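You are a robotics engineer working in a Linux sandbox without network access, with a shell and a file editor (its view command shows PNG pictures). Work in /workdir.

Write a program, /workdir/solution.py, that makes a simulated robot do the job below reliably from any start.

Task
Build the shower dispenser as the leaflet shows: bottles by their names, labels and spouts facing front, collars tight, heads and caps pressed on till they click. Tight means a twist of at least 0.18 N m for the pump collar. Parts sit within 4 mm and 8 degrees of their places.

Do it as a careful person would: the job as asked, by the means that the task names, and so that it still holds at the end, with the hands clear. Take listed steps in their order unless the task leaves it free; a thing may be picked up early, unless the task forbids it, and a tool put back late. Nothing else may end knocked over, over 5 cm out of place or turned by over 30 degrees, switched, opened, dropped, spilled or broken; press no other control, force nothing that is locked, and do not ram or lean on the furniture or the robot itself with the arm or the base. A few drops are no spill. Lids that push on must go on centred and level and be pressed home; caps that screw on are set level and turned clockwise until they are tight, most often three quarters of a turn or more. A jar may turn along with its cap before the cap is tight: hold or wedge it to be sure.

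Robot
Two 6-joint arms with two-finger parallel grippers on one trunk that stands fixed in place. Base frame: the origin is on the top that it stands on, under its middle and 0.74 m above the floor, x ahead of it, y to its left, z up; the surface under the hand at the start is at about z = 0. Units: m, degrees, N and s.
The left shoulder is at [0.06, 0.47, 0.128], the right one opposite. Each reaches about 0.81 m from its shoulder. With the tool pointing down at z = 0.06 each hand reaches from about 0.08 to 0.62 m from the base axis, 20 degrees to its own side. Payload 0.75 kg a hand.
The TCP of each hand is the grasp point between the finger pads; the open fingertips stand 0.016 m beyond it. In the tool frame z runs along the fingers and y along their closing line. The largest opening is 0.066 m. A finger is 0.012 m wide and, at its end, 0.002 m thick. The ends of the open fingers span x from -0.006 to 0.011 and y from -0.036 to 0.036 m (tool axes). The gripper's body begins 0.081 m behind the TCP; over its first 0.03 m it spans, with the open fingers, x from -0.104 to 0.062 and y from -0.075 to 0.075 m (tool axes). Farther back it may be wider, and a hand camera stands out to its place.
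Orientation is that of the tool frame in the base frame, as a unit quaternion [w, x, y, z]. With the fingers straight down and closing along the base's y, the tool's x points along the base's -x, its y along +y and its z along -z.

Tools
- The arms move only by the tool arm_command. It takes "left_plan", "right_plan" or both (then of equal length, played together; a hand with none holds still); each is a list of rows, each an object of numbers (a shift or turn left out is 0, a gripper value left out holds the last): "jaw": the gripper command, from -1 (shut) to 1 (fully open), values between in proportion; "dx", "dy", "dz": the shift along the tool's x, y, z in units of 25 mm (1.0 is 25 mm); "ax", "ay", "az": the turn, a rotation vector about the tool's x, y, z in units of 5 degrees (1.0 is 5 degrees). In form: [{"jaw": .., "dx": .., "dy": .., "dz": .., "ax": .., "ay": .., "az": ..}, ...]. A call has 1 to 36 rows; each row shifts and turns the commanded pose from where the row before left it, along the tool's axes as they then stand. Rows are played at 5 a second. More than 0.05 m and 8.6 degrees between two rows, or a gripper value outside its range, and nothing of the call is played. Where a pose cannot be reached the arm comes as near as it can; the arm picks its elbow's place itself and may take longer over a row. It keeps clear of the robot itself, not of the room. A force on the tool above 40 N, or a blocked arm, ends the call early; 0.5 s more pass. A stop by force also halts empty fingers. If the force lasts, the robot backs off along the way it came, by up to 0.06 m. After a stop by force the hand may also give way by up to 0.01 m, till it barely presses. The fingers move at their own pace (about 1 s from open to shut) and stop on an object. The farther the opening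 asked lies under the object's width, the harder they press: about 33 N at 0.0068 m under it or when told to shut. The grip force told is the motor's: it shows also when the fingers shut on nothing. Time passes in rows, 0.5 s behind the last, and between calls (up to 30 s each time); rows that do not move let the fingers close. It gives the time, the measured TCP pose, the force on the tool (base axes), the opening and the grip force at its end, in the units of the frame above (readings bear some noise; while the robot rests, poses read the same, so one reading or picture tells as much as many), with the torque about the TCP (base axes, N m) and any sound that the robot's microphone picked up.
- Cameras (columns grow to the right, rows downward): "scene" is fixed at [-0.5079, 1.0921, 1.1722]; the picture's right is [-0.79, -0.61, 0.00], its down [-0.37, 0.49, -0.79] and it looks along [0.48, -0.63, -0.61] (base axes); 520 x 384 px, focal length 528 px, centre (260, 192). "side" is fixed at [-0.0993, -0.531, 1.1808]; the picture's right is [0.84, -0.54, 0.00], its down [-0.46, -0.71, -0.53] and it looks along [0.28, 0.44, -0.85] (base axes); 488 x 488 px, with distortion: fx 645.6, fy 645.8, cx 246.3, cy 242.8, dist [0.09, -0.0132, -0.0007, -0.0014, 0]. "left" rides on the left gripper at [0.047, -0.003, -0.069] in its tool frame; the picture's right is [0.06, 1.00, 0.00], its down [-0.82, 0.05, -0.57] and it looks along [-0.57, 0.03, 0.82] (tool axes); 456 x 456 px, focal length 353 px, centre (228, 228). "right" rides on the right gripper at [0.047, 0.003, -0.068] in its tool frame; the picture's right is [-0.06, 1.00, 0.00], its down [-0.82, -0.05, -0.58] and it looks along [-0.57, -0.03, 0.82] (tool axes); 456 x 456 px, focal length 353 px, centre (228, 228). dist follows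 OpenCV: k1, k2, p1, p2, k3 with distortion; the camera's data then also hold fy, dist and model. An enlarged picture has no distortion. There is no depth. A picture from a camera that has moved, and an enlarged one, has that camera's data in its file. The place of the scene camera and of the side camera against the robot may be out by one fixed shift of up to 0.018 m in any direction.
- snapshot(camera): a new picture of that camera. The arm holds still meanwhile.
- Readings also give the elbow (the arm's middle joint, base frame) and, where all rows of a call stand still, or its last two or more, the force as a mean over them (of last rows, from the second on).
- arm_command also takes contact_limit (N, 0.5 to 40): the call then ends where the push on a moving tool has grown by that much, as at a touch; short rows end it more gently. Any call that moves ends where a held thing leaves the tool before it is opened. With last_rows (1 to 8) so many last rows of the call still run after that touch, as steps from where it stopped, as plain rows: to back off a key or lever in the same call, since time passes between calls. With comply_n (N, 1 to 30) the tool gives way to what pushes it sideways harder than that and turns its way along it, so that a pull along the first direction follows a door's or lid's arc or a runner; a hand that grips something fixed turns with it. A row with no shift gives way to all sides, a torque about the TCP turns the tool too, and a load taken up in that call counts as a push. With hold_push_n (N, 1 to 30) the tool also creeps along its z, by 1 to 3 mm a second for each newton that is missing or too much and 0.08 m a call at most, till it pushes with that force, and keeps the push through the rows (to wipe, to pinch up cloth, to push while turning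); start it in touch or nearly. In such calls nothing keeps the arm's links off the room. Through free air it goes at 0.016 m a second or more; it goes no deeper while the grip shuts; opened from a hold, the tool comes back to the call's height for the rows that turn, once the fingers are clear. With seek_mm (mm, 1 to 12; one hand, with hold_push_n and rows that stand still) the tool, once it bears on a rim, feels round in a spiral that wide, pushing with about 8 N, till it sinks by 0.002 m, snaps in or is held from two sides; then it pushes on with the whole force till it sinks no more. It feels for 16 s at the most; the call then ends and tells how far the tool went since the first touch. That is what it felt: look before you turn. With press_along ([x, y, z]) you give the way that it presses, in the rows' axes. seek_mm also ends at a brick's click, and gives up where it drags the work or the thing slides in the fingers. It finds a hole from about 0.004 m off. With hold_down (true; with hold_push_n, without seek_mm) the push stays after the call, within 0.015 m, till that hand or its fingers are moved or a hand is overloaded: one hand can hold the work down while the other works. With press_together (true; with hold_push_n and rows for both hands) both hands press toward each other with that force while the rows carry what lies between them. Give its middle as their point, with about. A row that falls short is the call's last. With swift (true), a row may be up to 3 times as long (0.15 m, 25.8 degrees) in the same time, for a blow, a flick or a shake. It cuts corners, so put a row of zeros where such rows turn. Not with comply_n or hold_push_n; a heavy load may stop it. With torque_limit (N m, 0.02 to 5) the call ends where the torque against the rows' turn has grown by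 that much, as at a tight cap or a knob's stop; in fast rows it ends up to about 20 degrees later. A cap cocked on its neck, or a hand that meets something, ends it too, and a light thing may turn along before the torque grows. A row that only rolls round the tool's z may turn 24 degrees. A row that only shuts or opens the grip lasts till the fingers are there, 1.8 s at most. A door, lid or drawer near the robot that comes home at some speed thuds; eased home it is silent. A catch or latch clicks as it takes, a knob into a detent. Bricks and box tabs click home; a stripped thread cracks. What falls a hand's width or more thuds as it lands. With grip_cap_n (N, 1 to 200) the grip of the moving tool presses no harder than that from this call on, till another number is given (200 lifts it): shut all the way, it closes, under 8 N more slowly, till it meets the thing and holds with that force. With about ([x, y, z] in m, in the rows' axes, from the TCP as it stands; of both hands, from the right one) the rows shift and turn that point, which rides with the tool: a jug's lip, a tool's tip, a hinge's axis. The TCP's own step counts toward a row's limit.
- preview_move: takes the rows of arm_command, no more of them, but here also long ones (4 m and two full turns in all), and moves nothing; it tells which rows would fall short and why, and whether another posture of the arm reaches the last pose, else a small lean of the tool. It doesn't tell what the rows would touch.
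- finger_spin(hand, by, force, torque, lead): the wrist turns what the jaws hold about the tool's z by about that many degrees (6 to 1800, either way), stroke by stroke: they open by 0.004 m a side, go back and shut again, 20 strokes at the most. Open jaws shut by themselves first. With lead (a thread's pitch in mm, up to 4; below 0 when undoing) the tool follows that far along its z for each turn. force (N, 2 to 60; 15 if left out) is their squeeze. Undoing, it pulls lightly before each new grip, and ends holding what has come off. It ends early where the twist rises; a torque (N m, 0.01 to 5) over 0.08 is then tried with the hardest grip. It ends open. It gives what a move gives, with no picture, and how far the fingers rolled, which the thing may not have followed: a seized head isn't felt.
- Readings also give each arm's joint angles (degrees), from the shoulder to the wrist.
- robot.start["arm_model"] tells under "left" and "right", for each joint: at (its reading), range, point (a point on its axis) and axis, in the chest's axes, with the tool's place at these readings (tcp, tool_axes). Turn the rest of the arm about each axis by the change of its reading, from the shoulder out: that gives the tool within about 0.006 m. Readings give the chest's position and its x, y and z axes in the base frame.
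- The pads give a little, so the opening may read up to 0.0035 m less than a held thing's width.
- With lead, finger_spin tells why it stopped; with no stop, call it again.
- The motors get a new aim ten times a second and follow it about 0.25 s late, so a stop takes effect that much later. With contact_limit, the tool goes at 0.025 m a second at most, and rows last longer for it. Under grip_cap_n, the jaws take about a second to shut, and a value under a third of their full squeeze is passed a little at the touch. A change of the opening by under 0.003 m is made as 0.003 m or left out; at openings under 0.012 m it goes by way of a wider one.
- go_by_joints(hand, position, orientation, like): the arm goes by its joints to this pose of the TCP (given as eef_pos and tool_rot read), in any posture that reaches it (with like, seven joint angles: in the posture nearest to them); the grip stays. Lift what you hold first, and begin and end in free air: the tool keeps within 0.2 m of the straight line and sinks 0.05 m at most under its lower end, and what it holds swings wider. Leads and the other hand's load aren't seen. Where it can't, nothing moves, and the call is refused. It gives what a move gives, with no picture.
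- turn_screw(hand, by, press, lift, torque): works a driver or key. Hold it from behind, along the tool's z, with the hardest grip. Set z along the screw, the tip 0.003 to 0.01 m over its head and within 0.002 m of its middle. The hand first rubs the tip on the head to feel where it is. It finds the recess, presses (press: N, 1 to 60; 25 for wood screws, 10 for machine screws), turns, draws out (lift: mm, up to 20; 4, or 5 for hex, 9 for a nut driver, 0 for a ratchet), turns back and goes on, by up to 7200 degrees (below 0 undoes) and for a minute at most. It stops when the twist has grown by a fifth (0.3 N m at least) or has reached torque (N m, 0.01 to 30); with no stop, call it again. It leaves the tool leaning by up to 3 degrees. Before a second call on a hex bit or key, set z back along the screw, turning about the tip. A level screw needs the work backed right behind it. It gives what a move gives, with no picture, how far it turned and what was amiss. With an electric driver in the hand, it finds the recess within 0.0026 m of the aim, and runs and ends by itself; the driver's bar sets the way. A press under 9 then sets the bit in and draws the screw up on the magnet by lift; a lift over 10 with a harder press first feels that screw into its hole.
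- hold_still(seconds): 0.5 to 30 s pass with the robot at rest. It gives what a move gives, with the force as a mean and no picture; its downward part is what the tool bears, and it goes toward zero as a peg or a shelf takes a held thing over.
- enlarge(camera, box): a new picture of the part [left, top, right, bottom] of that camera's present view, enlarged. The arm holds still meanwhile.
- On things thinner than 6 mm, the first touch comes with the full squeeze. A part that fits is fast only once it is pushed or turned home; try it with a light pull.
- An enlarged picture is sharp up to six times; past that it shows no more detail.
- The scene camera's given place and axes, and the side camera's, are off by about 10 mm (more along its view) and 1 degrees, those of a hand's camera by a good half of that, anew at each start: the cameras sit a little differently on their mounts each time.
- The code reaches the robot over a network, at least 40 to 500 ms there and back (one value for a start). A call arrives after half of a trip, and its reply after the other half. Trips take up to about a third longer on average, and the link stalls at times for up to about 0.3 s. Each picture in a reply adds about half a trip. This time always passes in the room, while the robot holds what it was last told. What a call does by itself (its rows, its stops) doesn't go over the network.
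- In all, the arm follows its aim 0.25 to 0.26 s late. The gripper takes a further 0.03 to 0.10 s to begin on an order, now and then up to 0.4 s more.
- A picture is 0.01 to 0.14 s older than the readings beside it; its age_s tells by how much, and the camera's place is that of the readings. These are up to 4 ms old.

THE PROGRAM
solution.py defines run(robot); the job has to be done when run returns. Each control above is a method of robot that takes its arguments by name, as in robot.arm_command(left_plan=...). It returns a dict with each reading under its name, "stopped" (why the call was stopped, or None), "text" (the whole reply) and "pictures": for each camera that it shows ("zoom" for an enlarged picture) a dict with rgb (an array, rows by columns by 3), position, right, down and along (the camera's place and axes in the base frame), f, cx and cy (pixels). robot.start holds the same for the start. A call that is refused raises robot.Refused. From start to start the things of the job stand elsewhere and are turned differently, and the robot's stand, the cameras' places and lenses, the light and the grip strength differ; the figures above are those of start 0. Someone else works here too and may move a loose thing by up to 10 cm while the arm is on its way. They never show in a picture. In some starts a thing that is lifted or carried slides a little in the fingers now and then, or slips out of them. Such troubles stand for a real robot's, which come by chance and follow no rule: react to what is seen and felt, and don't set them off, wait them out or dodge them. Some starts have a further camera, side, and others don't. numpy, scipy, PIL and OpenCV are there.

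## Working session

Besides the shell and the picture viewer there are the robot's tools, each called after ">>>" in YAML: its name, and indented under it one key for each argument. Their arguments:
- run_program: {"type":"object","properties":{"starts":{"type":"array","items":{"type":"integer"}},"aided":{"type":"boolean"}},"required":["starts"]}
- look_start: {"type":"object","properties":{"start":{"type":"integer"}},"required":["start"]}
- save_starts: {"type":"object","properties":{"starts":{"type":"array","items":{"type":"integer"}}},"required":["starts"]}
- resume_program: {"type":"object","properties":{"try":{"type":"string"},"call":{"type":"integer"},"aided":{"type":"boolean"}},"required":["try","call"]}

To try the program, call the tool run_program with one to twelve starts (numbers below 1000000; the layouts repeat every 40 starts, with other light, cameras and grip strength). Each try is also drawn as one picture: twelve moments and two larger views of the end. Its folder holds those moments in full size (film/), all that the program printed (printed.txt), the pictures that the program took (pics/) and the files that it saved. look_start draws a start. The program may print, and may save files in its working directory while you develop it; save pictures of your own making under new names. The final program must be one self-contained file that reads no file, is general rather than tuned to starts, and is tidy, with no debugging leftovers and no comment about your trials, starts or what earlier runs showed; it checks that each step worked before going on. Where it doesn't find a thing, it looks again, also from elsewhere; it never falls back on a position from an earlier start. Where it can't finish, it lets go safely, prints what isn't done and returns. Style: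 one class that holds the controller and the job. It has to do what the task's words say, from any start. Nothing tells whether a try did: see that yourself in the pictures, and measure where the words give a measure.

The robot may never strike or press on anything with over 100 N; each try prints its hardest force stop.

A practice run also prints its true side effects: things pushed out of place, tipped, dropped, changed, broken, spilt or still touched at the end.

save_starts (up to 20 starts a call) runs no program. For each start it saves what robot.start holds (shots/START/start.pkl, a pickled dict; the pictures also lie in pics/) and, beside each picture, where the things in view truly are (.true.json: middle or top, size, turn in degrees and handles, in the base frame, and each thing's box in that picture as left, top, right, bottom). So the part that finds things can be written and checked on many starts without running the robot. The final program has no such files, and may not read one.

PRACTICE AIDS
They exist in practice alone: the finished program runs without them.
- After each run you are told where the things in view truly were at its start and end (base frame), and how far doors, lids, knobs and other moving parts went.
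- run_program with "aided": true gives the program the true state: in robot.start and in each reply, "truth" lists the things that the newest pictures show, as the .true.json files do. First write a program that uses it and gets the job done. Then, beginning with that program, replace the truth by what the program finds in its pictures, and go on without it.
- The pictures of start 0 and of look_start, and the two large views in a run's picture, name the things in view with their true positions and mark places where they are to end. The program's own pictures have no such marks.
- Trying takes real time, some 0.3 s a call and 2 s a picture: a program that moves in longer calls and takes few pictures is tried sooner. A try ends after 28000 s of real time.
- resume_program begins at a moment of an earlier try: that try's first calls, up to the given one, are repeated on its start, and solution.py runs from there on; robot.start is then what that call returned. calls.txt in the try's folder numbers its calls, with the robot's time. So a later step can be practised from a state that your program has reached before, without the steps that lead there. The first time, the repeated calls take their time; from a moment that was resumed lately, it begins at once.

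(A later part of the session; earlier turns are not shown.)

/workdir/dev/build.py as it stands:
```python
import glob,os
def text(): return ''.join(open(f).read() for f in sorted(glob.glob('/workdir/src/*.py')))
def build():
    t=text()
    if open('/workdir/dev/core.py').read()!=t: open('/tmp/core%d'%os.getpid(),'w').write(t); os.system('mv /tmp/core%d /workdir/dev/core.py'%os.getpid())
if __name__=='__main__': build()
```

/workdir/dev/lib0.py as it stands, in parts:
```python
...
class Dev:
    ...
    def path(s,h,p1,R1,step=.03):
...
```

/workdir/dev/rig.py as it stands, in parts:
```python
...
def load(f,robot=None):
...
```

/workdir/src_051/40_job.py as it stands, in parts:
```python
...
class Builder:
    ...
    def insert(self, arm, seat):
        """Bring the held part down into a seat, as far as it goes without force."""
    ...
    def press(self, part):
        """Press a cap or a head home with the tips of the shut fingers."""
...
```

```bash
cd /workdir && sed -n 1,130p dev/rig.py | cut -c1-260
```

```text
"""development harness: call counting, checkpoints, logging (log.txt), marked shots"""
import pickle, sys, os, glob, time, traceback
import build; build.build()
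from core import *
import core
np.set_printoptions(precision=4,suppress=True,linewidth=220)
KIND={k.name:k for k in STEPS+[PUMP_RACK,LEAFLET_STAND]}
TRUE={'drip grid':DRIP_GRID,'lock bar':LOCK_BAR,'shampoo dispenser bottle':SHAMPOO,'conditioner dispenser bottle':CONDITIONER,'shower gel dispenser bottle':SHOWER_GEL,'lock cap':LOCK_CAP,'soap pump':SOAP_PUMP,'pump collar':PUMP_COLLAR,'pump head':PUMP_HEAD}
START=int((os.getcwd().split('start')+['0'])[1].split('_')[0].split('/')[0] or 0)
LOG=[]; OUT=[sys.stdout]; JOB=[None]
def say(*a): print('#%d'%(JOB[0].robot.n if JOB[0] else 0),*a,file=OUT[0],flush=True)
def err(a,b): return np.r_[(a[:3,3]-b[:3,3])*1e3,untwist(a@inverse(b))[3:]*57.3].round(1)
def pos(P): return '(%.3f %.3f %.3f y%.0f t%.0f)'%(*P[:3,3],bearing(P[:,0]),tilt(P))
def mark(v,form,pose):
    if hasattr(v,'slim'): v.slim.setdefault('marks',[]).append((form,inverse(v.pose)@pose))
def spy(name,iv,iform,ipose):
    f=getattr(core,name)
    def g(*a,**k):
        r=f(*a,**k); who=sys._getframe(1).f_code.co_name
        if JOB[0] and hasattr(Builder,who):
            v=a[iv][0] if isinstance(a[iv],list) else a[iv]; form=getattr(a[iform],'form',a[iform]); mark(v,form,r.pose)
            say('  ',who,name,err(r.pose,a[ipose]),'q%.2f n%d'%(r.quality,r.count),'c%.2f'%r.cover if hasattr(r,'cover') else '')
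        return r
    setattr(core,name,g)
_oh=core.overhang
def oh(*a):
    r=_oh(*a)
    if JOB[0] and abs(r)>.003: say('   OVERHANG %.3f'%r)
    return r
core.overhang=oh
_co=core.contrast
def co(*a):
    r=_co(*a)
    if JOB[0] and sys._getframe(1).f_code.co_name=='revisit': say('   contrast %.2f'%r)
    return r
core.contrast=co
spy('fit',0,1,2); spy('refit',0,1,2); spy('examine',0,1,2); spy('perched',0,1,2)
_if=core.in_fingers
def inf(v,k,T,H,*a):
    r=_if(v,k,T,H,*a)
    if a and JOB[0]: mark(v,k.form,r.pose); e=err(r.pose@at(z=k.tip),T@H@at(z=k.tip)); say('   seated',k.name.split()[-1],e,'q%.2f n%d'%(r.quality,r.count),'YIELD'*int(norm(e[:3])>5 or norm(e[3:5])>10))
    return r
core.in_fingers=inf
class Proxy:
    def __init__(s,robot,n=0): s.r=robot; s.n=n; s.start=robot.start; s.Refused=robot.Refused; s.truth=robot.start.get('truth')
    def __getattr__(s,k):
        f=getattr(s.r,k)
        def g(**kw):
            r=f(**kw); s.n+=1
            if r.get('truth'): s.truth=r['truth']
            if r.get('pictures'): s.pic=list(r['pictures'].values())[0]
            if r.get('heard'): say('  HEARD',r['heard'],k)
            if r.get('stopped') and 'torque_limit' not in kw: say('  STOP',r['stopped'][:110])
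            if k=='arm_command' and 'short' in r['text']: say('  SHORT',[l for l in r['text'].split('\n') if 'short' in l][0][:200])
            return r
        return g
def slim(v):
    if not hasattr(v,'slim'): v.slim=dict(arm=v.arm.name,pic={**v.pic,'rgb':cv2.imencode('.jpg',np.ascontiguousarray(v.pic['rgb'][...,::-1]),[1,97,cv2.IMWRITE_JPEG_SAMPLING_FACTOR,cv2.IMWRITE_JPEG_SAMPLING_FACTOR_444])[1]},opening=v.opening,truth=v.truth,n=v.n
    return v.slim
def fat(job,d):
    pic=dict(d['pic'])
    if pic['rgb'].ndim<3: pic['rgb']=cv2.imdecode(pic['rgb'],1)[...,::-1]
    v=make_view([a for a in job.arms if a.name==d['arm']][0],pic,d['opening']); v.pic=pic; v.truth=d['truth']; v.n=d['n']; v.slim=d; return v
class Rig(Builder):
    def __init__(s,robot):
        super().__init__(Proxy(robot)); s.shots=[]; s.views=[]; JOB[0]=s
    def note(s,r):
        super().note(r); LOG.append(dict(call=s.robot.n,t=r['time'],**{a.name:dict(q=a.q,c=a.command,b=a.bias,T=s.tool(a)[:3,3],w=a.opening,F=r[a.name+'_ft_force']+r[a.name+'_ft_torque']) for a in s.arms}))
    def look(s,arm):
        v=super().look(arm); v.pic=s.robot.pic; v.truth=s.robot.truth; v.n=s.robot.n; s.shots.append(slim(v)); return v
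    def prepare(s):
        if s.parts: return
        V=s.views=super().prepare(); say('base',pos(s.base),*[calibrate(a,s.base).round(1) for a in s.arms]); s.save('cal',True); s.views=[]; return V
    def take_stock(s,V):
        if s.parts: return
        super().take_stock(V); say('stock',*[p.kind.name[-6:]+('LOST' if p.lost else pos(p.pose)) for p in s.parts])
    def set_aside(s,part):
        if not s.seated(): super().set_aside(part)
    def check_labels(s):
        if len(s.seated())<5: super().check_labels()
    def install(s,kind,seat):
        say('INSTALL',kind.name,'%.2f'%seat[1,3],'t%.0f'%s.reading['time']); s.save('%d'%s.robot.n); super().install(kind,seat)
    def find_base(s,arm):
        say(' SEARCH base'); super().find_base(arm); say(' found',pos(s.base))
    def search(s,part):
        say(' SEARCH',part.kind.name); s.save('%d'%s.robot.n); super().search(part); say(' found',pos(part.pose))
    def plan(s,part,goal):
        r=super().plan(part,goal); h=r[0]; say(' plan',h.arm.name,h.heading,h.lean,'%.2f'%h.cost,h.q.round().astype(int),'' if r[2] is goal else 'RELAY '+pos(r[2])); return r
    def check_grip(s,arm,v):
        p=arm.held; o=p.in_hand; super().check_grip(arm,v); T=s.tool(arm); mark(v,p.kind.form,T@p.in_hand); c=at(z=p.kind.tip+.005); e=err(p.in_hand@c,o@c)
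        say('   grip',e,'q%.2f'%best_fit(v,p.kind.form,[],T@p.in_hand,(1e-4,)*3+(.1,)*3).quality,'w%.4f'%arm.opening,'SLID'*int(abs(e).max()>3))
    def lower(s,arm,goal,top,bottom):
        e=err(s.tool(arm),goal); h=super().lower(arm,goal,top,bottom); say('   lower',e[:3],'->',err(s.tool(arm),goal),'BLOCKED'*int(h>bottom+.003)); return h
    def push(s,arm,home,*a):
        n=s.robot.n; super().push(arm,home,*a); say('   push',s.robot.n-n,err(s.tool(arm),home),s.reading[arm.name+'_ft_force'])
    def settle(s,arm,*a):
        r=super().settle(arm,*a)
        if not r: say('   settle BLOCKED',err(s.tool(arm),a[0]))
        return r
    def preview(s,arm,P):
        t=super().preview(arm,P)
        if 'short' in t and len(P)!=8: say('   WAY REFUSED',len(P),t[:150])
        return t
    def study(s,part):
        r=super().study(part); say('   STUDY',r); return r
    def wiggle(s,arm,goal,b):
        n=s.robot.n; h=super().wiggle(arm,goal,b)
        if s.robot.n>n: say('   WIGGLE',s.robot.n-n,err(s.tool(arm),goal))
        return h
    def landing(s,*a):
        r=super().landing(*a); say('   LANDING',pos(r)); return r
    def attempt(s,step,*a):
        def f(*a):
            try: return step(*a)
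            except (RuntimeError,s.robot.Refused) as e: say(' TROUBLE',e); raise
        return super().attempt(f,*a)
    def spin(s,arm,*a):
        t=super().spin(arm,*a); s.tw.append('%.0f:%.2f'%(arm.q[5],t)+'S'*bool(s.reading['stopped'])); return t
    def stroke(s,arm):
        s.tw=['w%.4f'%arm.opening]; r=super().stroke(arm); say('   stroke',*s.tw,'w%.4f'%arm.opening,r); return r
    def save(s,name,views=False):
        d={k:v for k,v in s.__dict__.items() if k not in('robot','views','shots')}; d['views']=[slim(v) for v in s.views if views]; d['n']=s.robot.n
        d['reading']={k:v for k,v in s.reading.items() if k!='pictures'}; pickle.dump(d,open(name+'.ck','wb'))
    def dump(s): pickle.dump(LOG,open('log.pkl','wb')); pickle.dump(s.shots,open('shots.pkl','wb')); s.save('end')
def load(f,robot=None):
    d=pickle.load(open(f,'rb')); s=Rig.__new__(Rig); s.__dict__.update(d); s.shots=[]; s.views=[fat(s,v) for v in d['views']]
    for a in s.arms:
        if not hasattr(a,'table'): a.table=core.usual_colour([fat(s,v) for v in [v for v in pickle.load(open(os.path.dirname(f)+'/cal.ck','rb'))['views'] if v['arm']==a.name][:6]])
    s.fixtures=[(MAST,np.eye(4))]+[(ARM_FOOT,at(*a.shoulder[:2])) for a in s.arms]
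    for p in s.parts:
```

```bash
cd /workdir && cat > solution.py <<'E'
import sys; sys.path.insert(0,'/workdir/dev')
import rig
def run(robot):
    def then(j):
        def caps(): j.robot.snapshot(camera='scene'); print([(t['centre'],t['tilt']) for t in j.robot.truth if t['name']=='lock cap'])
        caps()
        cap=[p for p in j.parts if p.kind is rig.LOCK_CAP and p.seat is not None and p.seat[1,3]<0][0]
        try: j.press(cap)
        except RuntimeError as e: print(e)
        print(j.sounds); caps()
    rig.run(robot, ck=('051_127',419), then=then)
E
grep -n "def make_part" -A8 src/*.py
python3 - <<'E'
import pickle
S=pickle.load(open('/workdir/runs/051_start127/shots.pkl','rb'))
for s in S:
    c=[(t['centre'],t['tilt']) for t in (s['truth'] or []) if t['name']=='lock cap' and t['centre'][1]<-.15 and t['centre'][2]>.1]
    if c and 400<s['n']: print(s['n'],c)
E
```

```text
src/24_kinds.py:18:def make_part(kind, pose, rack=None, hole=None):
src/24_kinds.py-19-    """A thing on the table. It is lost while its place is unknown, vouched for once a search has
src/24_kinds.py-20-    found it where it was thought to be, and done once it is fixed in its seat; till then it
src/24_kinds.py-21-    may stand proud of that."""
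src/24_kinds.py-22-    return Record(kind=kind, pose=pose, lost=pose is None, vouched=False, seat=None, proud=kind.rest,
src/24_kinds.py-23-                  done=False, rack=rack, home=rack, hole=hole, in_hand=None, tried=[])
src/24_kinds.py-24-
src/24_kinds.py-25-
src/24_kinds.py-26-FLOOR, NECK = 0.022, 0.134
404 [([0.299, -0.164, 0.152], 0)]
414 [([0.3, -0.163, 0.128], 0)]
419 [([0.3, -0.163, 0.129], 0)]
425 [([0.3, -0.163, 0.129], 0)]
427 [([0.3, -0.163, 0.129], 0)]
432 [([0.3, -0.163, 0.129], 0)]
437 [([0.3, -0.163, 0.129], 0)]
440 [([0.3, -0.163, 0.129], 0)]
443 [([0.3, -0.163, 0.129], 0)]
471 [([0.3, -0.163, 0.129], 0)]
476 [([0.3, -0.163, 0.129], 0)]
482 [([0.3, -0.163, 0.129], 0)]
484 [([0.3, -0.163, 0.129], 0)]
492 [([0.3, -0.163, 0.129], 0)]
497 [([0.3, -0.163, 0.129], 0)]
501 [([0.3, -0.163, 0.129], 0)]
528 [([0.3, -0.163, 0.129], 0)]
533 [([0.3, -0.163, 0.129], 0)]
539 [([0.3, -0.163, 0.129], 0)]
541 [([0.3, -0.163, 0.129], 0)]
548 [([0.3, -0.163, 0.129], 0)]
553 [([0.3, -0.163, 0.129], 0)]
557 [([0.3, -0.163, 0.129], 0)]
587 [([0.3, -0.163, 0.129], 0)]
592 [([0.3, -0.163, 0.129], 0)]
598 [([0.3, -0.163, 0.129], 0)]
600 [([0.3, -0.163, 0.129], 0)]
605 [([0.3, -0.163, 0.129], 0)]
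610 [([0.3, -0.163, 0.129], 0)]
614 [([0.3, -0.163, 0.129], 0)]
630 [([0.3, -0.163, 0.129], 0)]
635 [([0.3, -0.163, 0.129], 0)]
642 [([0.3, -0.163, 0.129], 0)]
645 [([0.3, -0.163, 0.129], 0)]
661 [([0.3, -0.163, 0.129], 0)]
678 [([0.3, -0.163, 0.129], 0)]
694 [([0.3, -0.163, 0.129], 0)]
719 [([0.3, -0.163, 0.129], 0)]
721 [([0.3, -0.163, 0.129], 0)]
726 [([0.3, -0.163, 0.129], 0)]
731 [([0.3, -0.163, 0.129], 0)]
735 [([0.3, -0.163, 0.129], 0)]
753 [([0.3, -0.163, 0.129], 0)]
758 [([0.3, -0.163, 0.129], 0)]
762 [([0.3, -0.163, 0.129], 0)]
765 [([0.3, -0.163, 0.129], 0)]
782 [([0.3, -0.163, 0.129], 0)]
801 [([0.3, -0.163, 0.129], 0)]
820 [([0.3, -0.163, 0.129], 0)]
843 [([0.3, -0.163, 0.129], 0)]
845 [([0.3, -0.163, 0.129], 0)]
850 [([0.3, -0.163, 0.129], 0)]
855 [([0.3, -0.163, 0.129], 0)]
859 [([0.3, -0.163, 0.129], 0)]
877 [([0.3, -0.163, 0.129], 0)]
882 [([0.3, -0.163, 0.129], 0)]
886 [([0.3, -0.163, 0.129], 0)]
889 [([0.3, -0.163, 0.129], 0)]
906 [([0.3, -0.163, 0.129], 0)]
922 [([0.3, -0.163, 0.129], 0)]
939 [([0.3, -0.163, 0.129], 0)]
961 [([0.3, -0.163, 0.129], 0)]
963 [([0.3, -0.163, 0.129], 0)]
969 [([0.3, -0.163, 0.129], 0)]
974 [([0.3, -0.163, 0.129], 0)]
978 [([0.3, -0.163, 0.129], 0)]
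992 [([0.3, -0.163, 0.129], 0)]
997 [([0.3, -0.163, 0.129], 0)]
1004 [([0.3, -0.163, 0.129], 0)]
1025 [([0.3, -0.163, 0.129], 0)]
1034 [([0.3, -0.163, 0.129], 0)]
1036 [([0.3, -0.163, 0.129], 0)]
1041 [([0.3, -0.163, 0.129], 0)]
1047 [([0.3, -0.163, 0.129], 0)]
1051 [([0.3, -0.163, 0.129], 0)]
1062 [([0.3, -0.163, 0.129], 0)]
1067 [([0.3, -0.163, 0.129], 0)]
1071 [([0.3, -0.163, 0.129], 0)]
1091 [([0.3, -0.163, 0.129], 0)]
1236 [([0.3, -0.163, 0.129], 0)]
1238 [([0.3, -0.163, 0.129], 0)]
1243 [([0.3, -0.163, 0.129], 0)]
1248 [([0.3, -0.163, 0.129], 0)]
1264 [([0.3, -0.163, 0.129], 0)]
1266 [([0.3, -0.163, 0.129], 0)]
1272 [([0.3, -0.163, 0.129], 0)]
1277 [([0.3, -0.163, 0.129], 0)]
1281 [([0.3, -0.163, 0.129], 0)]
1289 [([0.3, -0.163, 0.129], 0)]
1294 [([0.3, -0.163, 0.129], 0)]
1298 [([0.3, -0.163, 0.129], 0)]
1320 [([0.3, -0.163, 0.129], 0)]
```

>>> resume_program:
  try: "051_start127"
  call: 419
  aided: true

```text
start 127: the program ran to its end; ended at 745 s after 31 calls; force stops 1, the hardest at 41 N; side effects: none; picture: runs/052_start127/film.png
truly, at the start (base frame, m): lock bar middle [0.194, 0.254, 0.004], turned -62.0 degrees; drip grid middle [0.11, 0.084, 0.007], turned 4.0 degrees; shampoo dispenser bottle middle [0.484, 0.205, 0.056], turned -107.0 degrees; soap pump middle [0.416, -0.199, 0.074], turned -59.0 degrees; conditioner dispenser bottle middle [0.377, 0.426, 0.056], turned -139.0 degrees; soap pump middle [0.442, -0.242, 0.074], turned -59.0 degrees; shower gel dispenser bottle middle [0.467, -0.038, 0.056], turned 56.0 degrees; soap pump middle [0.468, -0.285, 0.074], turned -59.0 degrees; pump collar middle [0.297, -0.224, 0.008], turned -108.0 degrees; pump head middle [0.143, -0.2, 0.009], turned 125.0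 degrees; pump collar middle [0.299, -0.284, 0.008], turned -91.0 degrees; pump head middle [0.216, -0.226, 0.009], turned -84.0 degrees; pump collar middle [0.318, -0.394, 0.008], turned -82.0 degrees; pump head middle [0.097, -0.339, 0.009], turned -95.0 degrees; lock cap middle [0.097, -0.014, 0.008], turned 131.0 degrees; lock cap middle [0.184, -0.081, 0.008], turned 33.0 degrees
truly, at the end (base frame, m): lock bar middle [0.299, -0.05, 0.115], turned 90.0 degrees; drip grid middle [0.244, -0.051, 0.029], turned -90.0 degrees; shampoo dispenser bottle middle [0.3, 0.022, 0.078], turned -90.0 degrees; soap pump middle [0.416, -0.199, 0.074], turned -59.0 degrees; conditioner dispenser bottle middle [0.299, -0.051, 0.078], turned -91.0 degrees; soap pump middle [0.442, -0.242, 0.074], turned -59.0 degrees; shower gel dispenser bottle middle [0.299, -0.123, 0.078], turned -89.0 degrees; soap pump middle [0.468, -0.285, 0.074], turned -59.0 degrees; pump collar middle [0.297, -0.224, 0.008], turned -108.0 degrees; pump head middle [0.143, -0.2, 0.009], turned 125.0 degrees; pump collar middle [0.299, -0.284, 0.008], turned -91.0 degrees; pump head middle [0.216, -0.226, 0.009], turned -84.0 degrees; pump collar middle [0.318, -0.394, 0.008], turned -82.0 degrees; pump head middle [0.097, -0.339, 0.009], turned -95.0 degrees; lock cap middle [0.3, -0.163, 0.129], turned 177.0 degrees; lock cap middle [0.3, 0.063, 0.127], turned 142.0 degrees
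[([0.3, -0.163, 0.129], 0), ([0.3, 0.063, 0.127], 0)]
the lock cap did not click
['snap', 'snap']
[([0.3, -0.163, 0.129], 0), ([0.3, 0.063, 0.127], 0)]
DONE
16 seen, worst 325.0 mm 145 deg; BAD(9) pump 142mm 0deg, pump 188mm 0deg, pump 236mm 0deg
```

```bash
cd /workdir && python3 dev/lint.py && cp dev/core.py solution.py && cp solution.py solution_053.py && head -30 solution.py
```

```text
unused globals []
unknown attrs [] unused methods []
unused locals spot {'score'}
unused locals tool {'self'}
lines 2027 long []
"""Builds the shower dispenser with two arms and their hand cameras."""
import contextlib
import itertools
import math
from types import SimpleNamespace as Record

import cv2
import numpy as np
from numpy.linalg import inv, norm, solve
from scipy.spatial.transform import Rotation


# ---------------------------------------------------------------- geometry

ORIGIN = np.eye(4)


def turn(axis, degrees):
    """Pose that turns about the x (0), y (1) or z (2) axis."""
    c, s = math.cos(math.radians(degrees)), math.sin(math.radians(degrees))
    i, j = (axis + 1) % 3, (axis + 2) % 3
    pose = np.eye(4)
    pose[i, i], pose[i, j], pose[j, i], pose[j, j] = c, -s, s, c
    return pose


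def at(x=0.0, y=0.0, z=0.0, yaw=0.0):
    pose = turn(2, yaw)
    pose[:3, 3] = x, y, z
    return pose
```

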